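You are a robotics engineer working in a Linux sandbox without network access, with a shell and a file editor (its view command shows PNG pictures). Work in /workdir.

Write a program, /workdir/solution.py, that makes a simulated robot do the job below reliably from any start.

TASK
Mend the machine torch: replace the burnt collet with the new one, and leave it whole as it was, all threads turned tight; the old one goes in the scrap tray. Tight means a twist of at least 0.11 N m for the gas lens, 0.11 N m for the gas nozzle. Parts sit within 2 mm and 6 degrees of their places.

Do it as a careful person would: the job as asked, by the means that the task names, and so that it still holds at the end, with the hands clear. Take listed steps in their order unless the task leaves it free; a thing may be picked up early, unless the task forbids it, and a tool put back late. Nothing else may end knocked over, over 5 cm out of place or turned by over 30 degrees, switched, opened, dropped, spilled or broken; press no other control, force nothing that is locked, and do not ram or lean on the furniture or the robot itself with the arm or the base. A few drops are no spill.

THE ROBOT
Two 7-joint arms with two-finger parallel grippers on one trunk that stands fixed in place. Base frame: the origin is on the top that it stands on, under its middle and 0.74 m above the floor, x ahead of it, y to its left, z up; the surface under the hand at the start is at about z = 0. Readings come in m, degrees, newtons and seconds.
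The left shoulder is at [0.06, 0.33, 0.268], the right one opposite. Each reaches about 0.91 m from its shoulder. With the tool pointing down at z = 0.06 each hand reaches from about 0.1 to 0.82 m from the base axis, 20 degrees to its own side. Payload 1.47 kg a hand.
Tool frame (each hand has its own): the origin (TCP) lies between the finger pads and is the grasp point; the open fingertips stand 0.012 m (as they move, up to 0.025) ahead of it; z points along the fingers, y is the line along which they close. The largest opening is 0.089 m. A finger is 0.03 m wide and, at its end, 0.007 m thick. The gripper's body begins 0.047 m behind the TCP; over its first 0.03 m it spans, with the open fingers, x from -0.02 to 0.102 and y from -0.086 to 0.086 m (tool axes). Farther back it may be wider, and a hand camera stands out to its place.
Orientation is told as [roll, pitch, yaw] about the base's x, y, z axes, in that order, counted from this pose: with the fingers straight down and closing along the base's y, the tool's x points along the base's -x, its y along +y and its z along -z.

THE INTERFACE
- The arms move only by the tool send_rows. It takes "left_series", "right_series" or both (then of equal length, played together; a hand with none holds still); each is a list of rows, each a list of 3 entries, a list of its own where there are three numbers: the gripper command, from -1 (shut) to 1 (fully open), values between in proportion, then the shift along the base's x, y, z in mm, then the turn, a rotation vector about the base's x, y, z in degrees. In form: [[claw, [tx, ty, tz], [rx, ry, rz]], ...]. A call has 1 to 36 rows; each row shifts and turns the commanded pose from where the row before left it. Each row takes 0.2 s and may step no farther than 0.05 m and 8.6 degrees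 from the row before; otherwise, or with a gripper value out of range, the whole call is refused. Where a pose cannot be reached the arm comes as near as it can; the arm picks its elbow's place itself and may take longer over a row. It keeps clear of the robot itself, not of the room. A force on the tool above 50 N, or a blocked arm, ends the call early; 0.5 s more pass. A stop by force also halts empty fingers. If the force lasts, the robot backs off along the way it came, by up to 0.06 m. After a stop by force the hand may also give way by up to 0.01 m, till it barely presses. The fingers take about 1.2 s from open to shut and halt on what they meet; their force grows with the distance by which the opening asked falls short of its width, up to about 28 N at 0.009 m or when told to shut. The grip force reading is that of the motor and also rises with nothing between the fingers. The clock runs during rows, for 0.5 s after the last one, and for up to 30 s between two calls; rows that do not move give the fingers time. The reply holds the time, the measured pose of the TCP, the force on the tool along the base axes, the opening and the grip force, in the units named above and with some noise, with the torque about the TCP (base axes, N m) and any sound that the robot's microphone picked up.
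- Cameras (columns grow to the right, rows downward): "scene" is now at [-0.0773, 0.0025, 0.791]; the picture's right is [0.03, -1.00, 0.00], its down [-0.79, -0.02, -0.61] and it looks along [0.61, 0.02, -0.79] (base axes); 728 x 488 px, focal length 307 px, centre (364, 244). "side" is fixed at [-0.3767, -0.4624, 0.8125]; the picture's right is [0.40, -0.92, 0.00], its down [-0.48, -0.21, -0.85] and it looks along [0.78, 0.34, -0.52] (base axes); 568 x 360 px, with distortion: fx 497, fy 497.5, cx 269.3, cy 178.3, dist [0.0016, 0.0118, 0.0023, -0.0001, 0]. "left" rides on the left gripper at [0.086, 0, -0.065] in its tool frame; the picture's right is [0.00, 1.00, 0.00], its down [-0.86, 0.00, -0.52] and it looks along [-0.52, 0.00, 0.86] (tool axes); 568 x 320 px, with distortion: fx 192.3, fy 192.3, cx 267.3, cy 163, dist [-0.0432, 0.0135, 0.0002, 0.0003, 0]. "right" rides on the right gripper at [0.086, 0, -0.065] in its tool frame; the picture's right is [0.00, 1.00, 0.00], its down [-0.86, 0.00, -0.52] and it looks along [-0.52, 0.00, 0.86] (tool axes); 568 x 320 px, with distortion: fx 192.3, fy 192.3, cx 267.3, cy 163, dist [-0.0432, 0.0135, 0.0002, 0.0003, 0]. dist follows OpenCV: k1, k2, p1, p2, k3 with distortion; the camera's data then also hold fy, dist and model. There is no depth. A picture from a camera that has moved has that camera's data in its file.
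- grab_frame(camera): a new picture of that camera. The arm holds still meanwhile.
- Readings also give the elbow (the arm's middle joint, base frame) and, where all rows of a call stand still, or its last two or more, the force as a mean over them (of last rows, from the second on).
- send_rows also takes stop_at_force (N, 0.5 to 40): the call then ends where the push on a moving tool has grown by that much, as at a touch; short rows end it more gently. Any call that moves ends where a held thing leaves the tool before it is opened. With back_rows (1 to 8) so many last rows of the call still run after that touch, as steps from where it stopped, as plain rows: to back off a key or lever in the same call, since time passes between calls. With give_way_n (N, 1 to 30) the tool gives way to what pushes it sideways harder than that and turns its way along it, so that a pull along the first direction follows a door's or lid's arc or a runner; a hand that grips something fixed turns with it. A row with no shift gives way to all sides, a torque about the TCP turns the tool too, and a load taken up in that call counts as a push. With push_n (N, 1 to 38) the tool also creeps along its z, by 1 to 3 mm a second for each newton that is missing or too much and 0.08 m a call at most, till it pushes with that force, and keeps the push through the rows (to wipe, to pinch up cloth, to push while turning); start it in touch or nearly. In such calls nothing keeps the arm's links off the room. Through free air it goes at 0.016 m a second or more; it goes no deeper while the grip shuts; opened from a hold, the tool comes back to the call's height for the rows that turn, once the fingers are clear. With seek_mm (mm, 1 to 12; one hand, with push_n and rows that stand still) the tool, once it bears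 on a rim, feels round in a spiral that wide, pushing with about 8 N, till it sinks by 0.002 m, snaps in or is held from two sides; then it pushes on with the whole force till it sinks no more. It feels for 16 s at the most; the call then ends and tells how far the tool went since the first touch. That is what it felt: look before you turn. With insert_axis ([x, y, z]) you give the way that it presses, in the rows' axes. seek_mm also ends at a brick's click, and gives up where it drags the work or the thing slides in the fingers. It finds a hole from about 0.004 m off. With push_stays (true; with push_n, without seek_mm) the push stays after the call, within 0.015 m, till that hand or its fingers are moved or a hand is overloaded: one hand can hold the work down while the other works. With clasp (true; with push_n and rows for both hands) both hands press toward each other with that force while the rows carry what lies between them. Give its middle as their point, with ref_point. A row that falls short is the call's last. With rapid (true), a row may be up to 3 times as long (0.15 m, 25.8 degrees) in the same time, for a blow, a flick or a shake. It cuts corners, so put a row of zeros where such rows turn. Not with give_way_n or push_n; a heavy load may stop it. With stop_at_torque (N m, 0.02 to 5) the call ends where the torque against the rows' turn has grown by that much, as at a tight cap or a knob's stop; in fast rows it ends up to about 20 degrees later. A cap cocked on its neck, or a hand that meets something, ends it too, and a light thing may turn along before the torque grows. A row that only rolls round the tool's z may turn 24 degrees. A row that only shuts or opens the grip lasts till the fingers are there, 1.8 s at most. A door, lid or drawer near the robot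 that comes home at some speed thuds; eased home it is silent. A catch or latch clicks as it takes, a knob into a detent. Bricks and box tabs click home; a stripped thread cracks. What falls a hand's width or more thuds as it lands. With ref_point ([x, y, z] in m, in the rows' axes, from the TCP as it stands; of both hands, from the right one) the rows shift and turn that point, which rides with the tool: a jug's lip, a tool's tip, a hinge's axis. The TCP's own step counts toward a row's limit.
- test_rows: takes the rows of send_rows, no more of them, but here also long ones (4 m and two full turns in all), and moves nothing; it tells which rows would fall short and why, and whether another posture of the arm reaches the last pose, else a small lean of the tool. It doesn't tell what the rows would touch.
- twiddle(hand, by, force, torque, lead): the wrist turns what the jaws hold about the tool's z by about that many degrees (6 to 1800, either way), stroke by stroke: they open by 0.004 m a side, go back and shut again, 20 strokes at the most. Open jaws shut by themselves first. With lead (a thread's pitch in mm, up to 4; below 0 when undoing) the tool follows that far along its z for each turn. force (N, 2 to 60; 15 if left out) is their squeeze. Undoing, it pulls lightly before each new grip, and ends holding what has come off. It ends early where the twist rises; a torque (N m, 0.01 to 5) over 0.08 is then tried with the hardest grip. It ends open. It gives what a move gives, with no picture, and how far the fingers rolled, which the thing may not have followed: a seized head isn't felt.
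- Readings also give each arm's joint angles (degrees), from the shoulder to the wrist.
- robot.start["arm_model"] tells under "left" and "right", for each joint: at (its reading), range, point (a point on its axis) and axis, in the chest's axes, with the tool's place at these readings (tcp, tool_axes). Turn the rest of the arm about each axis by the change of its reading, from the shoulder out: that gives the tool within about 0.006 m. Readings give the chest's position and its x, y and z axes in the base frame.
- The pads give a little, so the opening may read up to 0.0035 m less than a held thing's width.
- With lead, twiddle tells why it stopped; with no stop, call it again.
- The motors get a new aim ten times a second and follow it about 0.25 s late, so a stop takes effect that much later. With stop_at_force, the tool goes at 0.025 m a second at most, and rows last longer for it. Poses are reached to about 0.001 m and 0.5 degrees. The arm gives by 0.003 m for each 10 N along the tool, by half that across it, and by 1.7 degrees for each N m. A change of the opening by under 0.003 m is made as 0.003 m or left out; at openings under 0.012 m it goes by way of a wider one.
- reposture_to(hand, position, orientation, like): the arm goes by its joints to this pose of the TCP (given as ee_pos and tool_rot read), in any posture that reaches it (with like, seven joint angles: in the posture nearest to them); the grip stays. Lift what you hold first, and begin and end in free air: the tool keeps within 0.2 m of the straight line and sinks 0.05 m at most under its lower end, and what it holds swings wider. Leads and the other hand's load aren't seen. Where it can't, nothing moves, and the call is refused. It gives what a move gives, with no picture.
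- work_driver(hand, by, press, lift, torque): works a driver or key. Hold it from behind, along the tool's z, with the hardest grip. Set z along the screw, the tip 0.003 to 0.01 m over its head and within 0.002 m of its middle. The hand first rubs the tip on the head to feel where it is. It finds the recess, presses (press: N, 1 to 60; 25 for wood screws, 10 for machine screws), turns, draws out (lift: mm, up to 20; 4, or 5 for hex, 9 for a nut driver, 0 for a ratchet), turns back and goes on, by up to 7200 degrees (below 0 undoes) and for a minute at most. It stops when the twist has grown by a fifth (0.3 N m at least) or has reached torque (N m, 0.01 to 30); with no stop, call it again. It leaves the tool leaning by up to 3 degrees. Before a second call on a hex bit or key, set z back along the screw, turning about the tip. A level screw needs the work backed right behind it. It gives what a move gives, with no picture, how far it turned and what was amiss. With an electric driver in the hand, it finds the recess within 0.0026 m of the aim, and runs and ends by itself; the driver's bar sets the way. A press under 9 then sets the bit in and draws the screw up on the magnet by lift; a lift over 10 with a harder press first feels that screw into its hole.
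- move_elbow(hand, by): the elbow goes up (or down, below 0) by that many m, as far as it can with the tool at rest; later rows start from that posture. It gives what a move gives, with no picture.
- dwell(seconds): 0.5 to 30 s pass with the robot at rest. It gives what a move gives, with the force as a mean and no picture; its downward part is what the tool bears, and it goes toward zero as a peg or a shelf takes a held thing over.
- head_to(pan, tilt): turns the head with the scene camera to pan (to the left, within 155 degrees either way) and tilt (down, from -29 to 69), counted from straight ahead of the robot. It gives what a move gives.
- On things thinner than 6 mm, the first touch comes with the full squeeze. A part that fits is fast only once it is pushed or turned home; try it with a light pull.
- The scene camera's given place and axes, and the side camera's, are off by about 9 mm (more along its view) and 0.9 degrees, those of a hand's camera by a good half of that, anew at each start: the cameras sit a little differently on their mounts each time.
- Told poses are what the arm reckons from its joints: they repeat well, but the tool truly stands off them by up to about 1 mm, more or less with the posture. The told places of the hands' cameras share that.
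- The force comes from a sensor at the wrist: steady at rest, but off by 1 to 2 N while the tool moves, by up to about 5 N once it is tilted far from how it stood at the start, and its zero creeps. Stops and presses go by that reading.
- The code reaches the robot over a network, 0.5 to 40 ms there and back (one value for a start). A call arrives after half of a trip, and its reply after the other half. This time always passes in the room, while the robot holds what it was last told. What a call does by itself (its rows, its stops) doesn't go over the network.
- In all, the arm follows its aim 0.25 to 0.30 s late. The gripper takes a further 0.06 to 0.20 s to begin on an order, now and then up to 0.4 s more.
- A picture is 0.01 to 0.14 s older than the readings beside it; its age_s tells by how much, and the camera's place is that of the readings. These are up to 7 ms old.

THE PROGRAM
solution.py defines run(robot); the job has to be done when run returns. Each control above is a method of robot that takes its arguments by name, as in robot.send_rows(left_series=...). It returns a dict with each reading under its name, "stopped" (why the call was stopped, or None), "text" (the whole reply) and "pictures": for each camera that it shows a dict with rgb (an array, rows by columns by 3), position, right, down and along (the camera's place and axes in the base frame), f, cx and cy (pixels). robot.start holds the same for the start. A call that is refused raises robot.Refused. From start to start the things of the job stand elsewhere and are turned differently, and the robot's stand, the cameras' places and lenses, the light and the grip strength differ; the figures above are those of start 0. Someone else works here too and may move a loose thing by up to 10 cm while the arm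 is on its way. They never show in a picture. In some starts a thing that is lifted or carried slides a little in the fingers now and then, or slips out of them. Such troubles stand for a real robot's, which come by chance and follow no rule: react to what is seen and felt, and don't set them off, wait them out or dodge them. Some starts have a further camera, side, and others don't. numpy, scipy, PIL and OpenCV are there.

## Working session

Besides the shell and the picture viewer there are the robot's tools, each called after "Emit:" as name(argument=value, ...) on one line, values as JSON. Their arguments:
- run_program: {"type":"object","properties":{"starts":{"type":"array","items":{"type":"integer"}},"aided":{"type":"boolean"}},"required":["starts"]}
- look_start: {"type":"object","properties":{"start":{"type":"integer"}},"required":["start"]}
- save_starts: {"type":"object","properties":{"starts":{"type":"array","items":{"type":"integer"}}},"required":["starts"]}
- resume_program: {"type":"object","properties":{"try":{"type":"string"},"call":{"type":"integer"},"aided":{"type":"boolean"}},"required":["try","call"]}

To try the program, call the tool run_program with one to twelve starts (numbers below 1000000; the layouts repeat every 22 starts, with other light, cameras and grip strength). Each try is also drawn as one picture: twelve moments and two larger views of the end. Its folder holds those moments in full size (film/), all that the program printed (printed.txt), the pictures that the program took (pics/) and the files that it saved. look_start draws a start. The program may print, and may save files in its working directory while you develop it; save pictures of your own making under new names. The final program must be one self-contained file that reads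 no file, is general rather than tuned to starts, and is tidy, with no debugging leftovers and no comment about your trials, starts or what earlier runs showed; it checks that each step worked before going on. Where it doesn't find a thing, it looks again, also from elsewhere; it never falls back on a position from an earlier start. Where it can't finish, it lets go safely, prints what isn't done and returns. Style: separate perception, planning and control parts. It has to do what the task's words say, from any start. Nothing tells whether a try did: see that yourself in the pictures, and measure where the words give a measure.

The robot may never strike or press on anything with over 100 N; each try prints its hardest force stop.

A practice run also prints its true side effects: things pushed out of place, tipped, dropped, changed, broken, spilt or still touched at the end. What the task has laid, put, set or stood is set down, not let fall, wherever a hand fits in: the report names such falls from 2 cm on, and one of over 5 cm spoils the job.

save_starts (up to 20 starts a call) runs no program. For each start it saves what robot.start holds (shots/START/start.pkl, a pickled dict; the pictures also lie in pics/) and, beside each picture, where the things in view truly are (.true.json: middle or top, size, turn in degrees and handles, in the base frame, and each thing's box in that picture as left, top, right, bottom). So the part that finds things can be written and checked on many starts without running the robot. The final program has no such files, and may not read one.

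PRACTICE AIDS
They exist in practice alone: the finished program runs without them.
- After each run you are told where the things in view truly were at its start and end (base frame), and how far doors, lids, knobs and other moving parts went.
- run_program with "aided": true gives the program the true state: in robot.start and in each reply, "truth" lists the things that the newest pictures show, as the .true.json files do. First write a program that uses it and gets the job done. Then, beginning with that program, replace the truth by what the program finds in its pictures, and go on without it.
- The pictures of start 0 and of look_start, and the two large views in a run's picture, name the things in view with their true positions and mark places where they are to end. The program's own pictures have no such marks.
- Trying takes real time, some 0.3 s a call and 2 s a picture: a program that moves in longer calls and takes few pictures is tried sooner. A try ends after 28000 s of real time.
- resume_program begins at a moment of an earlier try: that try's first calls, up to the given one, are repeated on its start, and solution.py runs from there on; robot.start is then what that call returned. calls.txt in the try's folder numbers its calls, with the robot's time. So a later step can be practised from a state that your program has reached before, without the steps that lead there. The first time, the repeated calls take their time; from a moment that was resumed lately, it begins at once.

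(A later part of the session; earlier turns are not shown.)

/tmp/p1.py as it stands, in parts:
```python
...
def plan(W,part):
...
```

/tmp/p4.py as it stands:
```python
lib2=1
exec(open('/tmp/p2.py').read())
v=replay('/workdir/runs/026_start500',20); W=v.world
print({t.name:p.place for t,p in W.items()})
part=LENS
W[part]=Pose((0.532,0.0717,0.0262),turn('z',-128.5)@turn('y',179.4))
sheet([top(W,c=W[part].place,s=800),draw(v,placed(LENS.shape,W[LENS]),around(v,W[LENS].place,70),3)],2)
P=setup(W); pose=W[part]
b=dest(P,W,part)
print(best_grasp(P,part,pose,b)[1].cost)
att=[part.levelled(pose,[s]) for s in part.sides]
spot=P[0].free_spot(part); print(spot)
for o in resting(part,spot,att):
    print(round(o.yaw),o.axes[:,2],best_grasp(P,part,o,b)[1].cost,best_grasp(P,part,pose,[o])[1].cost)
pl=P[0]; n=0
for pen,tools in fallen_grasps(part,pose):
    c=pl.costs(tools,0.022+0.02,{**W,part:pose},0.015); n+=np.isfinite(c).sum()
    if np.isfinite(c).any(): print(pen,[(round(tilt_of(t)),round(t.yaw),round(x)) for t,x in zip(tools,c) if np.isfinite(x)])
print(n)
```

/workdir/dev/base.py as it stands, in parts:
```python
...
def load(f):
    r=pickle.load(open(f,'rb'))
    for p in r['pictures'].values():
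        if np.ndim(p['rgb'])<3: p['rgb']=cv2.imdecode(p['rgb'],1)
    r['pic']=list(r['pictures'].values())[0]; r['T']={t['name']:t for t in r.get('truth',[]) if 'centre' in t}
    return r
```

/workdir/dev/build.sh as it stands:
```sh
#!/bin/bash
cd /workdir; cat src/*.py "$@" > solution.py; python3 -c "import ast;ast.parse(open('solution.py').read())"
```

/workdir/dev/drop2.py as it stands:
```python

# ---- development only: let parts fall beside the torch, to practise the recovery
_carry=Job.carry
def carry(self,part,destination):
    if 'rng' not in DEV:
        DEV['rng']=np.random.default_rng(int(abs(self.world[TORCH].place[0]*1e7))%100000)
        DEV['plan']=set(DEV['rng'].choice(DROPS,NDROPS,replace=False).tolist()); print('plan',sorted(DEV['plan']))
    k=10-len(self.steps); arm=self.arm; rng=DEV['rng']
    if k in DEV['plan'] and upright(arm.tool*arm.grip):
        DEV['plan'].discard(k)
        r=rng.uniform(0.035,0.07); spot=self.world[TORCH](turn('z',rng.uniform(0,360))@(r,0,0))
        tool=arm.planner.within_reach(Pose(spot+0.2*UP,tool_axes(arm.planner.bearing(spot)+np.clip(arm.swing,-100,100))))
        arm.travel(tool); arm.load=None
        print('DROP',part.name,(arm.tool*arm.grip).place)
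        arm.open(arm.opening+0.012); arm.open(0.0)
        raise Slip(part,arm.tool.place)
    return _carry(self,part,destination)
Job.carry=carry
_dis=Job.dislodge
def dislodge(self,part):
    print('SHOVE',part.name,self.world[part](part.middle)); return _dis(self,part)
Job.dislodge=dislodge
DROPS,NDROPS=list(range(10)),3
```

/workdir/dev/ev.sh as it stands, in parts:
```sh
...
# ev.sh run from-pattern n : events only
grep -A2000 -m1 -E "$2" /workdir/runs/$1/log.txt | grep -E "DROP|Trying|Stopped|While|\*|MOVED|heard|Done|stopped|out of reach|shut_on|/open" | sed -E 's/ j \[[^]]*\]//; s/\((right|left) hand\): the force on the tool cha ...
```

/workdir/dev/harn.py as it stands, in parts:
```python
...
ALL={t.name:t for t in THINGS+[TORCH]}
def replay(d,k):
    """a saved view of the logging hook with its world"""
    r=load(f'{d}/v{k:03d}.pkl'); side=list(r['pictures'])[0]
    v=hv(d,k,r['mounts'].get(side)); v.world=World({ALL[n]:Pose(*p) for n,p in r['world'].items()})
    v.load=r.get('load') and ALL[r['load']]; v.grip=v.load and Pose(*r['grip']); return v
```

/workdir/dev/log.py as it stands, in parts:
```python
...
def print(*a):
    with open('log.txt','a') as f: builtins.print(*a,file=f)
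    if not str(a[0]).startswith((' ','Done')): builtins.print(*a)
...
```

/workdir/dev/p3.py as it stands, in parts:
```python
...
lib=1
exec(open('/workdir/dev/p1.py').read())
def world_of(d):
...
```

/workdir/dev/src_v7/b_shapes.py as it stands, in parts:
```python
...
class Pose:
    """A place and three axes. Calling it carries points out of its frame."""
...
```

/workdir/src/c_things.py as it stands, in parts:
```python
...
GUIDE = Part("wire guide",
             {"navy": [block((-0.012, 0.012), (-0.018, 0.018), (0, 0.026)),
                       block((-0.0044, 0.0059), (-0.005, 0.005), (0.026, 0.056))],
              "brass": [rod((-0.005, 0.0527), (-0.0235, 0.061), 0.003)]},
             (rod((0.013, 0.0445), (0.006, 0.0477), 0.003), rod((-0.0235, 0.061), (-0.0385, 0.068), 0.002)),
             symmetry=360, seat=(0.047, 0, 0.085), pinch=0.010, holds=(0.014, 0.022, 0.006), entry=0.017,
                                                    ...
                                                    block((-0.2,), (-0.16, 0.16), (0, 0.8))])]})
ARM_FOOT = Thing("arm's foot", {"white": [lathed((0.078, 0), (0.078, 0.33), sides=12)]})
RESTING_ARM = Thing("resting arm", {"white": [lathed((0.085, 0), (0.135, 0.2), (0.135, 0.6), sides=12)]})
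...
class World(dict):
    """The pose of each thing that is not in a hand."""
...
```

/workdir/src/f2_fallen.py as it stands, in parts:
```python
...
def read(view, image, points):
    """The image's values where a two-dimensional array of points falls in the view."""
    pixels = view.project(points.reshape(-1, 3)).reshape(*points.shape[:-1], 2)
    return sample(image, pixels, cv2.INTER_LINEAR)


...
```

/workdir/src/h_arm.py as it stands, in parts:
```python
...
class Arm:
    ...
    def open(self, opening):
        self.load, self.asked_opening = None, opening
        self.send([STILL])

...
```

```bash
cd /workdir && sed -i 's/lathed((0.078, 0), (0.078, 0.33), sides=12)/lathed((0.078, 0), (0.078, 0.2), sides=12)/' src/c_things.py && OMP_NUM_THREADS=1 python3 dev/p3.py | head -22; cat > /tmp/a.py <<'E'
lib=1
exec(open('/workdir/dev/p1.py').read())
W=World({ALL[n]:Pose(*p) for n,p in pickle.load(open('/workdir/dev/perched.pkl','rb')).items()})
print(plan(World(W),GUIDE))
for d,k,part in (('701',None,None),('706',None,None),('709',None,None)):
    d='/workdir/runs/030_start'+d
    import re
    L=open(d+'/log.txt').read().split('\n'); seen=set()
    for i,l in enumerate(L):
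        m=re.match(r'   \* find_part True (.*?) at (\[[^]]*\])',l)
        if m and eval(re.sub(r'(\d)\s+',r'\1,',m[2]))[0]<0.16:
            k=next((int(x[4:7]) for x in L[i:] if re.match(r'   v\d',x)),None)
            if not k: continue
            v=replay(d,k); print(d[-3:],m[1],m[2],plan(v.world,ALL[m[1]]) if ALL[m[1]] in v.world else None)
E
python3 /tmp/a.py; grep -h -E "DROP|MOVED|Trying|Stopped" runs/030_start701/log.txt runs/030_start709/log.txt | cut -c1-150 | uniq
```

```text
0 r missing [] 0 0 0 0 1 1 0 0 0 0
1 r missing [] 0 0 0 0 0 1 0 0 0 0
2 r missing [] 0 0 0 0 1 1 0 0 0 0
3 r missing ['leaflet'] 1/10 0 0 0 0 0 0 0 0 1/10
4 r missing ['leaflet'] 0 0 0 0 0 0 0 0 0 0
5 r missing [] 0 0 0 0 0 2 0 0 0 0
6 r missing ['leaflet'] 1/10 0 0 0 0 1/10 0 0 0 1/10
7 r missing ['leaflet'] 0 0 0 0 0 0 0 0 0 0
8 r missing ['leaflet'] 1/10 0 0 0 0 1 0 0 0 1/10
9 r missing [] 0 0 0 0 0 1 0 0 0 0
10 r missing ['leaflet'] 0 0 0 0 0 2 0 0 0 0
11 r missing [] 0 0 0 0 1 3/10 0 0 0 0
12 r missing ['leaflet'] 0 0 0 0 0 1 0 0 0 0
13 r missing ['leaflet'] 0 0 0 0 0 0 0 0 0 0
14 r missing ['slotted block'] 0 0 0 0 1 0 0 0 0 0
15 l missing ['spares holder', 'scrap tray', 'slotted block', 'leaflet'] 0 0 0 1 0 0 0
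16 r missing ['leaflet'] 1/10 0 0 0 0 5*/10 1 0 0 1/10
17 l missing [] 0 0 0 0 0 1 0 0 0 0
18 r missing ['leaflet'] 0 0 0 0 0 0 0 0 0 0
19 r missing [] 0 0 0 0 0 2 0 0 0 0
20 r missing ['leaflet'] 1/10 0 0 0 0 2 0 0 0 1/10
21 r missing [] 0 0 0 0 0 0 0 0 0 0
(True, ' | r dest cost 7 tilt 16>0 open 56 tips 103.6 0.1s')
706 wire guide [ 0.0913 -0.0902  0.018 ] (True, ' | r stop cost 4 tilt 0>0 open 44 tips 12.0 | r dest cost 33 tilt 55>35 open 44 tips 3.9 10.3s')
DROP wire guide [ 0.1651 -0.1308  0.1655]
Trying again, since the wire guide has left the fingers.
Trying again, since the arm has fallen short.
Stopped, since the wire guide could not be moved.
DROP gas lens [ 0.2606 -0.0419  0.1689]
Trying again, since the gas lens has left the fingers.
DROP burnt collet [ 0.2602 -0.0399  0.1537]
Trying again, since the burnt collet has left the fingers.
DROP new collet [ 0.1802 -0.1222  0.1483]
Trying again, since the new collet has left the fingers.
Trying again, since the arm has fallen short.
Stopped, since the new collet could not be moved.Traceback (most recent call last):
  File "/workdir/dev/p3.py", line 29, in <module>
    for t in p.imap(flow,range(40)): print(t,flush=True)
                                     ~~~~~^^^^^^^^^^^^^^
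BrokenPipeError: [Errno 32] Broken pipe
Exception ignored on flushing sys.stdout:
BrokenPipeError: [Errno 32] Broken pipe
```

```bash
cd /workdir && dev/build.sh dev/log.py dev/drop2.py && (OMP_NUM_THREADS=1 python3 dev/p4.py > /tmp/p4_new.txt 2>&1 &)
```

```text
(no output)
```

Emit:
run_program(starts=[701,704,705,706,707,709,710,711,712,713], aided=true)

```text
start 701: the program ran to its end; ended at 806 s after 477 calls; force stops 0; side effects: wj electrode on the floor; picture: runs/032_start701/film.png
truly, at the start (base frame, m): insulator ring middle [0.225, -0.1, 0.088], turned -90.0 degrees; new collet middle [0.351, 0.199, 0.016], turned -153.0 degrees; wire guide middle [0.225, -0.134, 0.12], turned -90.0 degrees; gas lens middle [0.225, -0.1, 0.112], turned -90.0 degrees; gas nozzle middle [0.225, -0.1, 0.118], turned -90.0 degrees; scrap top [0.35, 0.11, 0.004], turned -90.0 degrees; leaflet middle [0.538, -0.045, 0.133], turned -96.0 degrees; scrap tray middle [0.35, 0.11, 0.013], turned -90.0 degrees; spares holder middle [0.23, 0.09, 0.015], turned -90.0 degrees
truly, at the end (base frame, m): insulator ring middle [0.225, -0.1, 0.088], turned -90.0 degrees; new collet middle [0.225, -0.1, 0.102], turned 172.0 degrees; wire guide middle [0.402, -0.425, 0.035], turned -179.0 degrees; gas lens middle [0.347, -0.198, 0.013], turned -99.0 degrees; gas nozzle middle [0.366, -0.098, 0.027], turned -110.0 degrees; burnt collet middle [0.351, 0.11, 0.02], turned -154.0 degrees; scrap top [0.35, 0.11, 0.004], turned -90.0 degrees
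plan [1, 6, 9]
DROP gas nozzle [ 0.2894 -0.0759  0.1645]
Trying again, since the gas nozzle has left the fingers.
DROP electrode [ 0.1874 -0.1595  0.1349]
Trying again, since the electrode has left the fingers.
Trying again, since the electrode has left the fingers.
Stopped, since the electrode is nowhere to be seen.
Not done: fit the electrode.
Not done: screw the gas lens on.
Not done: screw the gas nozzle on.
Not done: fit the wire guide.

start 704: the program ran to its end; ended at 1638 s after 881 calls; force stops 0; side effects: none; picture: runs/032_start704/film.png
truly, at the start (base frame, m): insulator ring middle [0.6, -0.075, 0.088], turned 0.0 degrees; new collet middle [0.429, -0.155, 0.016], turned -41.0 degrees; wire guide middle [0.634, -0.075, 0.12], turned 0.0 degrees; gas nozzle middle [0.6, -0.075, 0.118], turned 0.0 degrees; scrap top [0.39, 0.05, 0.004], turned 0.0 degrees; slotted block middle [0.4, -0.225, 0.014], turned 9.0 degrees; scrap tray middle [0.39, 0.05, 0.013], turned 0.0 degrees; leaflet middle [0.598, 0.224, 0.133], turned 1.0 degrees; spares holder middle [0.41, -0.07, 0.015], turned 0.0 degrees
truly, at the end (base frame, m): insulator ring middle [0.6, -0.075, 0.088], turned 0.0 degrees; new collet middle [0.6, -0.075, 0.102], turned -9.0 degrees; wire guide middle [0.634, -0.075, 0.12], turned 1.0 degrees; gas lens middle [0.6, -0.075, 0.112], turned -166.0 degrees; gas nozzle middle [0.6, -0.075, 0.118], turned 157.0 degrees; scrap top [0.39, 0.05, 0.004], turned 0.0 degrees
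plan [5, 6, 8]
Trying again, since the gas nozzle has left the fingers.
Trying again, since the gas lens has left the fingers.
Trying again, since the gas lens has left the fingers.
DROP new collet [ 0.575  -0.1156  0.1527]
Trying again, since the new collet has left the fingers.
DROP electrode [ 0.6461 -0.1201  0.1355]
Trying again, since the electrode has left the fingers.
Trying again, since the electrode has not gone home.
Trying again, since the electrode is not where it was.
Trying again, since the gas lens has left the fingers.
DROP gas nozzle [ 0.6607 -0.075   0.164 ]
Trying again, since the gas nozzle has left the fingers.

start 705: the program ran to its end; ended at 1657 s after 882 calls; force stops 0; side effects: none; picture: runs/032_start705/film.png
truly, at the start (base frame, m): insulator ring middle [0.65, -0.075, 0.088], turned 0.0 degrees; new collet middle [0.554, 0.008, 0.016], turned -46.0 degrees; wire guide middle [0.684, -0.075, 0.12], turned 0.0 degrees; gas nozzle middle [0.65, -0.075, 0.118], turned 0.0 degrees; scrap top [0.44, 0.05, 0.004], turned 0.0 degrees; slotted block middle [0.45, -0.225, 0.014], turned 9.0 degrees; spares holder middle [0.46, -0.07, 0.015], turned 0.0 degrees; scrap tray middle [0.44, 0.05, 0.013], turned 0.0 degrees
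truly, at the end (base frame, m): new collet middle [0.65, -0.075, 0.102], turned -17.0 degrees; wire guide middle [0.527, 0.112, 0.037], turned 133.0 degrees; gas nozzle middle [0.65, -0.075, 0.118], turned 9.0 degrees; burnt collet middle [0.43, 0.052, 0.009], turned 84.0 degrees; scrap top [0.416, 0.053, 0.004], turned 0.0 degrees
plan [6, 7, 9]
DROP electrode [ 0.5953 -0.0789  0.1358]
Trying again, since the electrode has left the fingers.
SHOVE electrode [ 0.5868 -0.0488  0.002 ]
Trying again, since the electrode had to be pushed into the open.
SHOVE electrode [ 0.5829 -0.0599  0.002 ]
Trying again, since the electrode had to be pushed into the open.
SHOVE electrode [ 0.5825 -0.0631  0.002 ]
Trying again, since the electrode had to be pushed into the open.
SHOVE electrode [ 0.5827 -0.0649  0.002 ]
Trying again, since the electrode had to be pushed into the open.
DROP gas lens [ 0.6306 -0.1312  0.1694]
Trying again, since the gas lens has left the fingers.
DROP wire guide [ 0.6147 -0.0496  0.1653]
Trying again, since the wire guide has left the fingers.
Stopped, since the wire guide is nowhere to be seen.
Not done: fit the wire guide.

start 706: the program ran to its end; ended at 147 s after 61 calls; force stops 0; side effects: none; picture: runs/032_start706/film.png
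truly, at the start (base frame, m): insulator ring middle [0.225, -0.1, 0.088], turned -90.0 degrees; new collet middle [0.165, 0.004, 0.016], turned -131.0 degrees; pointed tungsten electrode middle [0.225, -0.1, 0.118], turned -90.0 degrees; wire guide middle [0.225, -0.134, 0.12], turned -90.0 degrees; gas lens middle [0.225, -0.1, 0.112], turned -90.0 degrees; gas nozzle middle [0.225, -0.1, 0.118], turned -90.0 degrees; scrap top [0.35, 0.11, 0.004], turned -90.0 degrees; scrap tray middle [0.35, 0.11, 0.013], turned -90.0 degrees; leaflet middle [0.542, -0.099, 0.133], turned -84.0 degrees; spares holder middle [0.23, 0.09, 0.015], turned -90.0 degrees
truly, at the end (base frame, m): insulator ring middle [0.225, -0.1, 0.088], turned -90.0 degrees; new collet middle [0.165, 0.004, 0.016], turned -131.0 degrees; wire guide middle [0.405, 0.075, 0.026], turned 125.0 degrees; gas nozzle middle [0.225, -0.1, 0.118], turned -90.0 degrees; scrap top [0.343, 0.112, 0.004], turned -94.0 degrees
plan [0, 2, 4]
DROP wire guide [ 0.2666 -0.0747  0.1654]
Trying again, since the wire guide has left the fingers.
SHOVE wire guide [0.4136 0.0622 0.0135]
Stopped, since no hand can take the wire guide where it has to go.
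Not done: take the wire guide off.
Not done: unscrew the gas nozzle.
Not done: unscrew the gas lens.
Not done: pull the electrode out.
Not done: put the burnt collet in the scrap tray.
Not done: fit the new collet.
Not done: fit the electrode.
Not done: screw the gas lens on.
Not done: screw the gas nozzle on.
Not done: fit the wire guide.

start 707: the program ran to its end; ended at 1553 s after 848 calls; force stops 0; side effects: none; picture: runs/032_start707/film.png
truly, at the start (base frame, m): insulator ring middle [0.65, -0.025, 0.088], turned 0.0 degrees; new collet middle [0.608, 0.09, 0.016], turned -17.0 degrees; wire guide middle [0.684, -0.025, 0.12], turned 0.0 degrees; gas nozzle middle [0.65, -0.025, 0.118], turned 0.0 degrees; scrap top [0.44, 0.1, 0.004], turned 0.0 degrees; slotted block middle [0.45, -0.175, 0.014], turned 9.0 degrees; spares holder middle [0.46, -0.02, 0.015], turned 0.0 degrees; scrap tray middle [0.44, 0.1, 0.013], turned 0.0 degrees
truly, at the end (base frame, m): insulator ring middle [0.65, -0.025, 0.088], turned 0.0 degrees; new collet middle [0.651, -0.025, 0.102], turned 46.0 degrees; pointed tungsten electrode middle [0.65, -0.025, 0.118], turned -106.0 degrees; wire guide middle [0.683, -0.025, 0.12], turned 0.0 degrees; gas lens middle [0.65, -0.025, 0.112], turned 17.0 degrees; gas nozzle middle [0.65, -0.025, 0.118], turned 12.0 degrees; scrap top [0.44, 0.1, 0.004], turned 0.0 degrees
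plan [4, 5, 6]
Trying again, since the wire guide has left the fingers.
Trying again, since the wire guide has left the fingers.
DROP burnt collet [ 0.6596 -0.0619  0.1533]
Trying again, since the burnt collet has left the fingers.
Trying again, since a finger has met something by the burnt collet.
DROP new collet [0.6404 0.0275 0.1529]
Trying again, since the new collet has left the fingers.
DROP electrode [0.6106 0.0299 0.1353]
Trying again, since the electrode has left the fingers.
Trying again, since the electrode has left the fingers.
Trying again, since the electrode has not gone home.
Trying again, since the electrode has not gone home.
Trying again, since the electrode has left the fingers.

start 709: the program ran to its end; ended at 1405 s after 776 calls; force stops 0; side effects: none; picture: runs/032_start709/film.png
truly, at the start (base frame, m): insulator ring middle [0.225, -0.1, 0.088], turned -90.0 degrees; new collet middle [0.104, -0.02, 0.016], turned -130.0 degrees; pointed tungsten electrode middle [0.225, -0.1, 0.118], turned -90.0 degrees; wire guide middle [0.225, -0.134, 0.12], turned -90.0 degrees; gas nozzle middle [0.225, -0.1, 0.118], turned -90.0 degrees; scrap top [0.35, 0.11, 0.004], turned -90.0 degrees; leaflet middle [0.538, -0.236, 0.133], turned -93.0 degrees; scrap tray middle [0.35, 0.11, 0.013], turned -90.0 degrees; spares holder middle [0.23, 0.09, 0.015], turned -90.0 degrees
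truly, at the end (base frame, m): new collet middle [0.225, -0.1, 0.102], turned 172.0 degrees; wire guide middle [0.225, -0.134, 0.12], turned -91.0 degrees; gas nozzle middle [0.225, -0.1, 0.118], turned 0.0 degrees; burnt collet middle [0.35, 0.111, 0.02], turned -152.0 degrees; scrap top [0.35, 0.11, 0.004], turned -90.0 degrees
plan [0, 1, 7]
DROP wire guide [ 0.2351 -0.1563  0.1657]
Trying again, since the wire guide has left the fingers.
Trying again, since the wire guide is not where it was.
DROP gas nozzle [ 0.19   -0.0991  0.1651]
Trying again, since the gas nozzle has left the fingers.
DROP gas lens [ 0.2095 -0.0443  0.1695]
Trying again, since the gas lens has left the fingers.

start 710: the program ran to its end; ended at 1786 s after 1009 calls; force stops 0; side effects: none; picture: runs/032_start710/film.png
truly, at the start (base frame, m): insulator ring middle [0.65, -0.025, 0.088], turned 0.0 degrees; new collet middle [0.603, 0.129, 0.016], turned 155.0 degrees; wire guide middle [0.684, -0.025, 0.12], turned 0.0 degrees; gas nozzle middle [0.65, -0.025, 0.118], turned 0.0 degrees; scrap top [0.477, 0.068, 0.004], turned -178.0 degrees; slotted block middle [0.45, -0.175, 0.014], turned 9.0 degrees; scrap tray middle [0.477, 0.068, 0.013], turned -178.0 degrees; spares holder middle [0.46, -0.02, 0.015], turned 0.0 degrees
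truly, at the end (base frame, m): insulator ring middle [0.65, -0.025, 0.088], turned 0.0 degrees; new collet middle [0.65, -0.025, 0.102], turned 99.0 degrees; pointed tungsten electrode middle [0.292, -0.189, 0.002], turned -149.0 degrees; wire guide middle [0.64, -0.186, 0.035], turned 0.0 degrees; gas lens middle [0.268, 0.13, 0.013], turned 35.0 degrees; gas nozzle middle [0.25, -0.028, 0.027], turned 53.0 degrees; burnt collet middle [0.477, 0.066, 0.02], turned 60.0 degrees; scrap top [0.477, 0.068, 0.004], turned -178.0 degrees
plan [5, 6, 8]
DROP new collet [ 0.6759 -0.0451  0.1519]
Trying again, since the new collet has left the fingers.
DROP electrode [ 0.6585 -0.0931  0.1355]
Trying again, since the electrode has left the fingers.
Trying again, since the electrode has not gone home.
Trying again, since the electrode has not gone home.
Trying again, since the electrode has not gone home.
Trying again, since the electrode has not gone home.
Trying again, since the electrode has not gone home.
Trying again, since the electrode has not gone home.
Trying again, since the electrode has not gone home.
Trying again, since the electrode has not gone home.
Trying again, since the electrode has not gone home.
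Trying again, since the electrode has not gone home.
Stopped, since the electrode could not be moved.
Not done: fit the electrode.
Not done: screw the gas lens on.
Not done: screw the gas nozzle on.
Not done: fit the wire guide.

start 711: the program ran to its end; ended at 1157 s after 640 calls; force stops 0; side effects: none; picture: runs/032_start711/film.png
truly, at the start (base frame, m): insulator ring middle [0.6, -0.075, 0.088], turned 0.0 degrees; new collet middle [0.324, -0.145, 0.016], turned -155.0 degrees; wire guide middle [0.634, -0.075, 0.12], turned 0.0 degrees; gas nozzle middle [0.6, -0.075, 0.118], turned 0.0 degrees; scrap top [0.39, 0.05, 0.004], turned 0.0 degrees; slotted block middle [0.4, -0.225, 0.014], turned 9.0 degrees; spares holder middle [0.41, -0.07, 0.015], turned 0.0 degrees; scrap tray middle [0.39, 0.05, 0.013], turned 0.0 degrees
truly, at the end (base frame, m): insulator ring middle [0.6, -0.075, 0.088], turned 0.0 degrees; new collet middle [0.6, -0.075, 0.102], turned 142.0 degrees; pointed tungsten electrode middle [0.561, -0.074, 0.014], turned -29.0 degrees; wire guide middle [0.587, -0.235, 0.035], turned 0.0 degrees; gas lens middle [0.198, 0.056, 0.013], turned -132.0 degrees; gas nozzle middle [0.201, -0.07, 0.027], turned 52.0 degrees; burnt collet middle [0.391, 0.049, 0.02], turned 62.0 degrees; scrap top [0.39, 0.05, 0.004], turned 0.0 degrees
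plan [2, 6, 7]
DROP gas lens [ 0.591  -0.0336  0.1696]
Trying again, since the gas lens has left the fingers.
Trying again, since the fingers have missed the gas lens.
DROP electrode [ 0.5773 -0.0483  0.1355]
Trying again, since the electrode has left the fingers.
Trying again, since the fingers have missed the electrode.
Stopped, since the electrode is nowhere to be seen.
Not done: fit the electrode.
Not done: screw the gas lens on.
Not done: screw the gas nozzle on.
Not done: fit the wire guide.

start 712: the program ran to its end; ended at 708 s after 412 calls; force stops 0; side effects: none; picture: runs/032_start712/film.png
truly, at the start (base frame, m): insulator ring middle [0.65, -0.025, 0.088], turned 0.0 degrees; new collet middle [0.53, -0.085, 0.016], turned -106.0 degrees; wire guide middle [0.684, -0.025, 0.12], turned 0.0 degrees; gas nozzle middle [0.65, -0.025, 0.118], turned 0.0 degrees; scrap top [0.44, 0.1, 0.004], turned 0.0 degrees; slotted block middle [0.45, -0.175, 0.014], turned 9.0 degrees; spares holder middle [0.46, -0.02, 0.015], turned 0.0 degrees; scrap tray middle [0.44, 0.1, 0.013], turned 0.0 degrees
truly, at the end (base frame, m): insulator ring middle [0.65, -0.025, 0.088], turned 0.0 degrees; new collet middle [0.53, -0.085, 0.016], turned -106.0 degrees; wire guide middle [0.636, -0.185, 0.035], turned 0.0 degrees; gas lens middle [0.251, 0.098, 0.013], turned 51.0 degrees; gas nozzle middle [0.25, -0.042, 0.027], turned 50.0 degrees; scrap top [0.44, 0.1, 0.004], turned 0.0 degrees
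plan [3, 5, 8]
DROP electrode [ 0.6218 -0.0582  0.1354]
Trying again, since the electrode has left the fingers.
Stopped, since the electrode is nowhere to be seen.
Not done: pull the electrode out.
Not done: put the burnt collet in the scrap tray.
Not done: fit the new collet.
Not done: fit the electrode.
Not done: screw the gas lens on.
Not done: screw the gas nozzle on.
Not done: fit the wire guide.

start 713: the program ran to its end; ended at 683 s after 394 calls; force stops 0; side effects: none; picture: runs/032_start713/film.png
truly, at the start (base frame, m): insulator ring middle [0.407, -0.371, 0.088], turned -45.0 degrees; new collet middle [0.396, -0.262, 0.016], turned 32.0 degrees; wire guide middle [0.43, -0.395, 0.12], turned -45.0 degrees; gas lens middle [0.407, -0.371, 0.112], turned -45.0 degrees; gas nozzle middle [0.407, -0.371, 0.118], turned -45.0 degrees; scrap top [0.346, -0.134, 0.004], turned -45.0 degrees; leaflet middle [0.684, -0.272, 0.133], turned -53.0 degrees; spares holder middle [0.276, -0.233, 0.015], turned -45.0 degrees; scrap tray middle [0.346, -0.134, 0.013], turned -45.0 degrees; slotted block middle [0.159, -0.336, 0.014], turned -36.0 degrees
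truly, at the end (base frame, m): insulator ring middle [0.407, -0.371, 0.088], turned -45.0 degrees; new collet middle [0.396, -0.262, 0.016], turned 32.0 degrees; wire guide middle [0.295, -0.489, 0.035], turned -30.0 degrees; gas lens middle [0.418, -0.613, 0.013], turned -70.0 degrees; gas nozzle middle [0.546, -0.516, 0.027], turned -32.0 degrees; burnt collet middle [0.406, -0.371, 0.102], turned -46.0 degrees; scrap top [0.346, -0.134, 0.004], turned -45.0 degrees
plan [3, 4, 7]
DROP electrode [ 0.4344 -0.3203  0.1349]
Trying again, since the electrode has left the fingers.
Stopped, since the electrode is nowhere to be seen.
Not done: pull the electrode out.
Not done: put the burnt collet in the scrap tray.
Not done: fit the new collet.
Not done: fit the electrode.
Not done: screw the gas lens on.
Not done: screw the gas nozzle on.
Not done: fit the wire guide.
```

```bash
cd /workdir && ls && ls runs | tail -15 && wc -l src/* && cat dev/build.sh && cat dev/show.sh dev/ev.sh && grep -c NONE /tmp/p4_new.txt; tail -5 /tmp/p4_new.txt
```

```text
dev
pics
runs
shots
solution.py
src
start0
030_start706
030_start707
030_start708
030_start709
031_start2
032_start701
032_start704
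032_start705
032_start706
032_start707
032_start709
032_start710
032_start711
032_start712
032_start713
    34 src/a_head.py
    98 src/b_shapes.py
   230 src/c_things.py
   170 src/d_view.py
   179 src/e_fit.py
   150 src/f1_find.py
   110 src/f2_fallen.py
   156 src/f3_eyes.py
   403 src/g_plan.py
   159 src/h_arm.py
   427 src/i_job.py
  2116 total
#!/bin/bash
cd /workdir; cat src/*.py "$@" > solution.py; python3 -c "import ast;ast.parse(open('solution.py').read())"
#!/bin/bash
# show.sh run from-pattern n
grep -A${3:-60} -m1 -E "$2" /workdir/runs/$1/log.txt | sed -E 's/ j \[[^]]*\]//; s/\(right hand\): the force on the tool changed by as much as was asked.*/TOUCH/; s/\(left hand\): the force on the tool changed by as much as was asked.*/TOUCH/; s#/follow/send2?##; s#/send2##' | cut -c1-${4:-190}
#!/bin/bash
# ev.sh run from-pattern n : events only
grep -A2000 -m1 -E "$2" /workdir/runs/$1/log.txt | grep -E "DROP|Trying|Stopped|While|\*|MOVED|heard|Done|stopped|out of reach|shut_on|/open" | sed -E 's/ j \[[^]]*\]//; s/\((right|left) hand\): the force on the tool changed by as much as was asked.*/TOUCH/; s#/follow/send2?##; s#/send2##; s/ e \[[^]]*\]//; s/ Tz [-0-9.]*//; s/ cpu.*//' | head -${3:-60} | cut -c1-${4:-175}
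18
247 21/6 electrode [ 0.6262 -0.1149  0.002 ] lean 90 in None | r stop cost 18 tilt 20>20 open 24 tips 2.0 | r dest cost 39 tilt 45>45 open 24 tips 2.0 15.4s
248 21/6 electrode [ 0.434  -0.0637  0.002 ] lean 90 in None NONE 33.1s
249 21/7 gas lens [0.2653 0.0778 0.011 ] lean 90 in None | r dest cost 37 tilt 35>55 open 42 tips 2.6 0.4s
250 21/8 gas nozzle [0.21   0.0015 0.    ] lean 0 in None | r dest cost 0 tilt 0>0 open 56 tips 11.0 0.2s
251 21/9 wire guide [0.7205 0.0379 0.018 ] lean 90 in None | r stop cost 32 tilt 20>20 open 44 tips 18.0 | r dest cost 33 tilt 55>35 open 44 tips 3.9 17.5s
```

```bash
cd /workdir && cat src/a_head.py src/b_shapes.py src/c_things.py
```

```text
"""Replace the burnt collet of a machine torch.

The torch is taken apart from the top (wire guide, gas nozzle, gas lens, electrode,
collet) and built up again in the order of its leaflet. The file has five parts:
the shapes of things, perception, planning, control, and the job itself.
Lengths are in metres and angles in degrees.
"""
from dataclasses import dataclass, field, replace
from functools import cached_property
from itertools import product

import cv2
import numpy as np
from scipy.optimize import least_squares
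from scipy.spatial import ConvexHull
from scipy.spatial.transform import Rotation


class Trouble(Exception):
    """A step has failed, and trying it again has not helped."""


class Setback(Exception):
    """A step has failed, but may work from its beginning again."""


class Slip(Setback):
    """A part has left the fingers at this place."""

    def __init__(self, part, place):
        super().__init__(f"the {part.name} has left the fingers")
        self.place = place


# ----------------------------------------------------------------------------
# Shapes
# ----------------------------------------------------------------------------

UP = np.array([0.0, 0.0, 1.0])


def turn(axis, degrees):
    """The rotation matrix of a turn about the x, y or z axis."""
    c, s = np.cos(np.radians(degrees)), np.sin(np.radians(degrees))
    i, j = {"x": (1, 2), "y": (2, 0), "z": (0, 1)}[axis]
    matrix = np.eye(3)
    matrix[i, i], matrix[i, j], matrix[j, i], matrix[j, j] = c, -s, s, c
    return matrix


def wrap(degrees):
    return (degrees + 180.0) % 360.0 - 180.0


def heading(vector):
    return float(np.degrees(np.arctan2(vector[1], vector[0])))


def apart(a, b):
    """The level distance between two points."""
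    return float(np.hypot(a[0] - b[0], a[1] - b[1]))


class Pose:
    """A place and three axes. Calling it carries points out of its frame."""

    def __init__(self, place=(0.0, 0.0, 0.0), axes=None):
        self.place = np.array(place, float)
        self.axes = np.eye(3) if axes is None else np.array(axes, float)

    @classmethod
    def level(cls, x, y, z=0.0, yaw=0.0):
        return cls((x, y, z), turn("z", yaw))

    def __call__(self, points):
        return np.asarray(points, float) @ self.axes.T + self.place

    def __mul__(self, other):
        return Pose(self(other.place), self.axes @ other.axes)

    def inverse(self):
        return Pose(-self.place @ self.axes, self.axes.T)

    def shifted(self, shift):
        return Pose(self.place + shift, self.axes)

    def raised(self, height):
        return self.shifted(height * UP)

    @property
    def yaw(self):
        return heading(self.axes[:, 0])


def angle(a, b):
    return float(np.degrees(np.arctan2(np.linalg.norm(np.cross(a, b)), np.dot(a, b))))


def swung(a, b):
    """The rotation matrix of the least turn that takes direction a to b."""
    hinge = np.cross(a, b)
    return Rotation.from_rotvec(angle(a, b) * hinge / (np.linalg.norm(hinge) + 1e-18), degrees=True).as_matrix()


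def upright(pose):
    return pose.axes[2, 2] > 0.9


def block(xs, ys, zs):
    """The corners of a box. Every shape is a list of such convex pieces."""
    return np.array([(x, y, z) for x in xs for y in ys for z in zs], float)


def lathed(*profile, sides=32):
    """A convex piece of revolution about z, from its (radius, height) pairs."""
    angles = np.arange(sides) * 2 * np.pi / sides
    ring = np.column_stack([np.cos(angles), np.sin(angles)])
    return np.vstack([np.column_stack([r * ring, np.full(sides, z)]) for r, z in profile])


def rod(start, end, radius):
    """A round bar between two points of the x-z plane."""
    (x0, z0), (x1, z1) = start, end
    length = np.hypot(x1 - x0, z1 - z0)
    lean = np.degrees(np.arctan2(x1 - x0, z1 - z0))
    return Pose((x0, 0, z0), turn("y", lean))(lathed((radius, 0), (radius, length), sides=12))


def placed(shape, pose):
    return [pose(piece) for piece in shape]


def disc(radius, x, z):
    return lathed((radius, z), sides=16) + (x, 0, 0)


@dataclass(frozen=True, eq=False)
class Thing:
    """A thing in its own frame: the origin in the middle of its foot, z up."""
    name: str
    painted: dict           # its pieces by their colour, the main colour first
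    plain: tuple = ()       # pieces whose colour tells nothing
    marks: dict = field(default_factory=dict)   # flat patches on its top, by their colour
    symmetry: float = 360   # the turn after which it looks the same; 0 if it is round

    @property
    def colour(self):
        return next(iter(self.painted))

    @cached_property
    def shape(self):
        return [piece for pieces in self.painted.values() for piece in pieces] + list(self.plain)

    @cached_property
    def areas(self):
        """The mean silhouette of each piece of the main colour."""
        return np.array([ConvexHull(piece).area / 4 for piece in self.painted[self.colour]])

    @cached_property
    def middle(self):
        middles = [(piece.min(0) + piece.max(0)) / 2 for piece in self.painted[self.colour]]
        return np.average(middles, axis=0, weights=self.areas)

    @cached_property
    def height(self):
        return float(np.vstack(self.shape)[:, 2].max())

    @cached_property
    def faces(self):
        return [np.unique(ConvexHull(piece).equations.round(6), axis=0) for piece in self.shape]

    @cached_property
    def skin(self):
        """For each colour: points strewn evenly over its surface, and their outward normals."""
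        hulls = {colour: [ConvexHull(piece) for piece in pieces] for colour, pieces in self.painted.items()}
        sizes = {colour: np.sqrt(sum(hull.area for hull in hulls[colour])) for colour in hulls}
        skin = {}
        for colour, size in sizes.items():
            corners = np.vstack([hull.points[hull.simplices] for hull in hulls[colour]])
            sides = corners[:, 1:] - corners[:, :1]
            ends = np.cumsum(np.linalg.norm(np.cross(sides[:, 0], sides[:, 1]), axis=1))
            count = int(400 * size / sum(sizes.values()))   # so a small colour counts for more than its area
            faces = np.searchsorted(ends, (np.arange(count) + 0.5) * ends[-1] / count)
            shares = np.outer(np.arange(count), (0.7549, 0.5698)) % 1
            shares = np.where(shares.sum(1, keepdims=True) > 1, 1 - shares, shares)
            points = corners[faces, 0] + (shares[..., None] * sides[faces]).sum(1)
            normals = np.vstack([hull.equations[:, :3] for hull in hulls[colour]])[faces]
            for point, normal, gap in zip(points, normals, self.distance(points + 0.0002 * normals)):
                marks = [mark for mark, discs in self.marks.items() for flat in discs
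                         if np.linalg.norm(point - flat.mean(0)) < np.ptp(flat[:, 0]) / 2]
                if gap > 0:
                    skin.setdefault(marks[0] if marks else colour, []).append((point, normal))
        return {colour: np.swapaxes(pairs, 0, 1) for colour, pairs in skin.items()}

    def distance(self, points):
        """How far each point of its own frame lies outside it, never overstated."""
        return np.min([(points @ faces[:, :3].T + faces[:, 3]).max(1) for faces in self.faces], axis=0)


@dataclass(frozen=True, eq=False)
class Part(Thing):
    """A thing that belongs on the torch."""
    symmetry: float = 0
    seat: tuple = ()        # its origin in the torch's frame
    pinch: float = 0.0      # the fingertips' height over its foot in an upright grasp
    holds: tuple = ()       # how far from its foot it may be taken when it has fallen
    taper: float = 0.0      # how much narrower than its widest it may be there
    entry: float = 0.0      # how far over its seat it is free to move sideways
    thread: float = 0.0     # the length of its thread
    sides: tuple = (turn("y", 90),)     # how it is turned when it lies

    @property
    def attitudes(self):
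        """Every way in which it may rest."""
        return np.eye(3), turn("y", 180), *self.sides

    def ends(self, direction):
        """Where fingers that shut along this direction of its own frame meet it."""
        reach = np.vstack(self.painted[self.colour]) @ direction
        return np.array([reach.min(), reach.max()])

    def span(self, direction):
        return float(np.ptp(self.ends(direction)))

    def top(self, pose):
        return float(pose(np.vstack(self.shape))[:, 2].max())

    def bottom(self, pose):
        return float(pose(np.vstack(self.shape))[:, 2].min())

    def unspun(self, pose):
        """The same pose, with a round part spun about its axis till its y is level."""
        axis = pose.axes[:, 2]
        return pose if self.symmetry else Pose(pose.place, turn("z", heading(axis)) @ turn("y", angle(axis, UP)))

    def at_rest(self, spot, axes):
        """Its pose when it is turned like this and rests on a spot of level ground."""
        pose = Pose(axes=axes)
        return pose.shifted(np.subtract(spot, (*pose(self.middle)[:2], self.bottom(pose))))

    def levelled(self, pose, sides):
        """How it is turned once it has tipped from this pose onto the nearest of these sides."""
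        axes = self.unspun(pose).axes
        return swung(max((axes @ side[2] for side in sides), key=lambda vector: vector[2]), UP) @ axes


THREAD_PITCH = 0.0015
COLLET = [lathed((0.0031, 0), (0.0043, 0.0012), (0.0043, 0.021)), lathed((0.0064, 0.021), (0.0064, 0.031))]
GUIDE = Part("wire guide",
             {"navy": [block((-0.012, 0.012), (-0.018, 0.018), (0, 0.026)),
                       block((-0.0044, 0.0059), (-0.005, 0.005), (0.026, 0.056))],
              "brass": [rod((-0.005, 0.0527), (-0.0235, 0.061), 0.003)]},
             (rod((0.013, 0.0445), (0.006, 0.0477), 0.003), rod((-0.0235, 0.061), (-0.0385, 0.068), 0.002)),
             symmetry=360, seat=(0.047, 0, 0.085), pinch=0.010, holds=(0.014, 0.022, 0.006), entry=0.017,
             sides=(turn("y", 90), turn("y", -69), turn("x", 90), turn("x", -90)))
NOZZLE = Part("gas nozzle", {"pink": [lathed((0.018, 0), (0.018, 0.0374), (0.0105, 0.054))]},
              marks={"dark": [disc(0.007, 0, 0.054)]},
              seat=(0, 0, 0.091), pinch=0.011, holds=(0.022, 0.033, 0.008), entry=0.062, thread=0.0045)
LENS = Part("gas lens", {"brass": [lathed((0.011, 0), (0.011, 0.026))]}, (lathed((0.0095, 0.025), (0.0095, 0.026)),),
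            {"grey": [disc(0.0095, 0, 0.026)]},
            seat=(0, 0, 0.099), pinch=0.006, holds=(0.013, 0.022, 0.004), entry=0.054, thread=0.0045)
ELECTRODE = Part("electrode", {"dim": [lathed((0.001, 0), (0.002, 0.0013), (0.002, 0.033), sides=12),
                                       lathed((0.002, 0.033), (0.002, 0.060), (0.0003, 0.067), sides=12)]},
                 seat=(0, 0, 0.085), pinch=0.040, holds=(0.049, 0.057, 0.035, 0.020, 0.008), entry=0.032)
BAND = (0, 0, 0.003)    # the middle of the violet band at the electrode's foot
BARE_ELECTRODE = Thing("bare electrode", {"violet": [lathed((0.0017, 0.001), (0.002, 0.005), sides=12)],
                                          "wiry": [lathed((0.0015, 0.005), (0.0015, 0.062), sides=12)]})
OLD_COLLET = Part("burnt collet", {"dark": COLLET},
                  seat=(0, 0, 0.086), pinch=0.0225, holds=(0.026, 0.005), taper=0.0042, entry=0.020,
                  sides=(turn("y", 84),))
NEW_COLLET = replace(OLD_COLLET, name="new collet", painted={"copper": COLLET})

# The torch without its loose parts, on its plate; x points to the wire guide's bracket.
TORCH = Thing("torch",
              {"blue": [np.vstack([block((-0.060, 0.070), (-0.045, 0.045), (0, 0.0104)),
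                                   block((-0.0584, 0.0684), (-0.0434, 0.0434), (0.012,))])],
               "brass": [lathed((0.014, 0.091), (0.014, 0.098)), lathed((0.008, 0.098), (0.008, 0.106))]},
              (lathed((0.028, 0.012), (0.028, 0.036)), lathed((0.019, 0.036), (0.019, 0.091)),
               block((0.015, 0.060), (-0.013, 0.013), (0.068, 0.078)),
               block((0.034, 0.060), (-0.019, 0.019), (0.078, 0.085))))
HOLDER = Thing("spares holder", {"cream": [block((-0.075, 0.075), (-0.025, 0.025), (0, 0.030))]},
               marks={"dim": [disc(0.003, 0.05, 0.030), disc(0.005, 0, 0.030), disc(0.005, -0.05, 0.030)]},
               symmetry=180)
TRAY = Thing("scrap tray",
             {"red": [block((-0.060, 0.060), (-0.045, 0.045), (0, 0.004)),
                      *(block((0.056 * side, 0.060 * side), (-0.045, 0.045), (0, 0.025)) for side in (-1, 1)),
                      *(block((-0.060, 0.060), (0.041 * side, 0.045 * side), (0, 0.025)) for side in (-1, 1))]},
             symmetry=180)
SLOTTED_BLOCK = Thing("slotted block", {"red": [block((-0.028, 0.028), (-0.020, 0.020), (0, 0.027))]}, symmetry=180)
LEAFLET = Thing("leaflet",
                {"paper": [np.vstack([block((-0.21, 0.21), (-0.096, -0.093), (0,)),
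                                      block((-0.21, 0.21), (0.042, 0.046), (0.265,))]),
                           block((-0.21, 0.21), (-0.093, 0.096), (0, 0.003))]})
BENCH = Thing("bench", {"grey": [block((-2, 2), (-2, 2), (-1, 0))]})
HEAD_POST = Thing("head post", {"dark": [lathed((0.065, 0), (0.065, 0.02), sides=12),
                                         np.vstack([lathed((0.038, 0), (0.038, 0.8), sides=12),
                                                    block((-0.2,), (-0.16, 0.16), (0, 0.8))])]})
ARM_FOOT = Thing("arm's foot", {"white": [lathed((0.078, 0), (0.078, 0.2), sides=12)]})
RESTING_ARM = Thing("resting arm", {"white": [lathed((0.085, 0), (0.135, 0.2), (0.135, 0.6), sides=12)]})
HOLE_DEPTH = 0.024
GROUNDS = {None: 0.0, TRAY: 0.004, TORCH: 0.012, HOLDER: 0.030}     # the height at which each bears a loose part


def torch_with(parts):
    """The torch with these parts (part: pose in its frame) on it, as one thing."""
    painted, plain = {colour: list(pieces) for colour, pieces in TORCH.painted.items()}, list(TORCH.plain)
    for part, pose in parts.items():
        plain += placed(part.plain, pose)
        for colour, pieces in part.painted.items():
            (painted.setdefault(colour, []) if colour in HUES else plain).extend(placed(pieces, pose))
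    return Thing("torch", painted, tuple(plain))


class World(dict):
    """The pose of each thing that is not in a hand."""

    def without(self, *things):
        return {thing: pose for thing, pose in self.items() if thing not in things}

    def seat(self, part):
        return self[TORCH] * Pose(part.seat)

    def small_hole(self):
        """The electrode's pose in the holder."""
        return self[HOLDER] * Pose((0.05, 0, HOLDER.height - HOLE_DEPTH))

    def sockets(self, part):
        """The poses in which the torch or the holder may hold this part."""
        return [self.seat(part), *([self.seat(part).raised(part.thread)] if part.thread else []),
                *([self.small_hole()] if part is ELECTRODE else [])]

    def bearer(self, place):
        """The thing that this place lies in or over; None for the bare bench."""
        for thing in (TORCH, HOLDER, TRAY):
            if thing in self and np.all(np.abs(self[thing].inverse()(place) - thing.shape[0].mean(0))[:2]
                                        < np.ptp(thing.shape[0], axis=0)[:2] / 2):
                return thing
        return None

    def socket(self, pose):
        """The thing that holds a part with this pose on a seat or in a hole; None if the part is loose."""
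        bearer, height = self.bearer(pose.place), pose.place[2]
        if bearer is TORCH:
            held = height > 0.05 and min(apart(pose.place, self.seat(part).place) for part in (LENS, GUIDE)) < 0.006
        else:
            held = bearer is HOLDER and height < 0.02
        return bearer if held and upright(pose) else None

    def riders(self, thing):
        return [part for part, pose in self.items() if isinstance(part, Part) and self.bearer(pose.place) is thing]

    def fitted(self):
        """The parts that sit on the torch, with their poses in its frame."""
        return {part: self[TORCH].inverse() * self[part] for part in self.riders(TORCH) if self.socket(self[part])}

    def move(self, thing, pose):
        """Notes a thing's new pose; the parts that it bears go with it."""
        for part in self.riders(thing):
            self[part] = pose * self[thing].inverse() * self[part]
        self[thing] = pose
```

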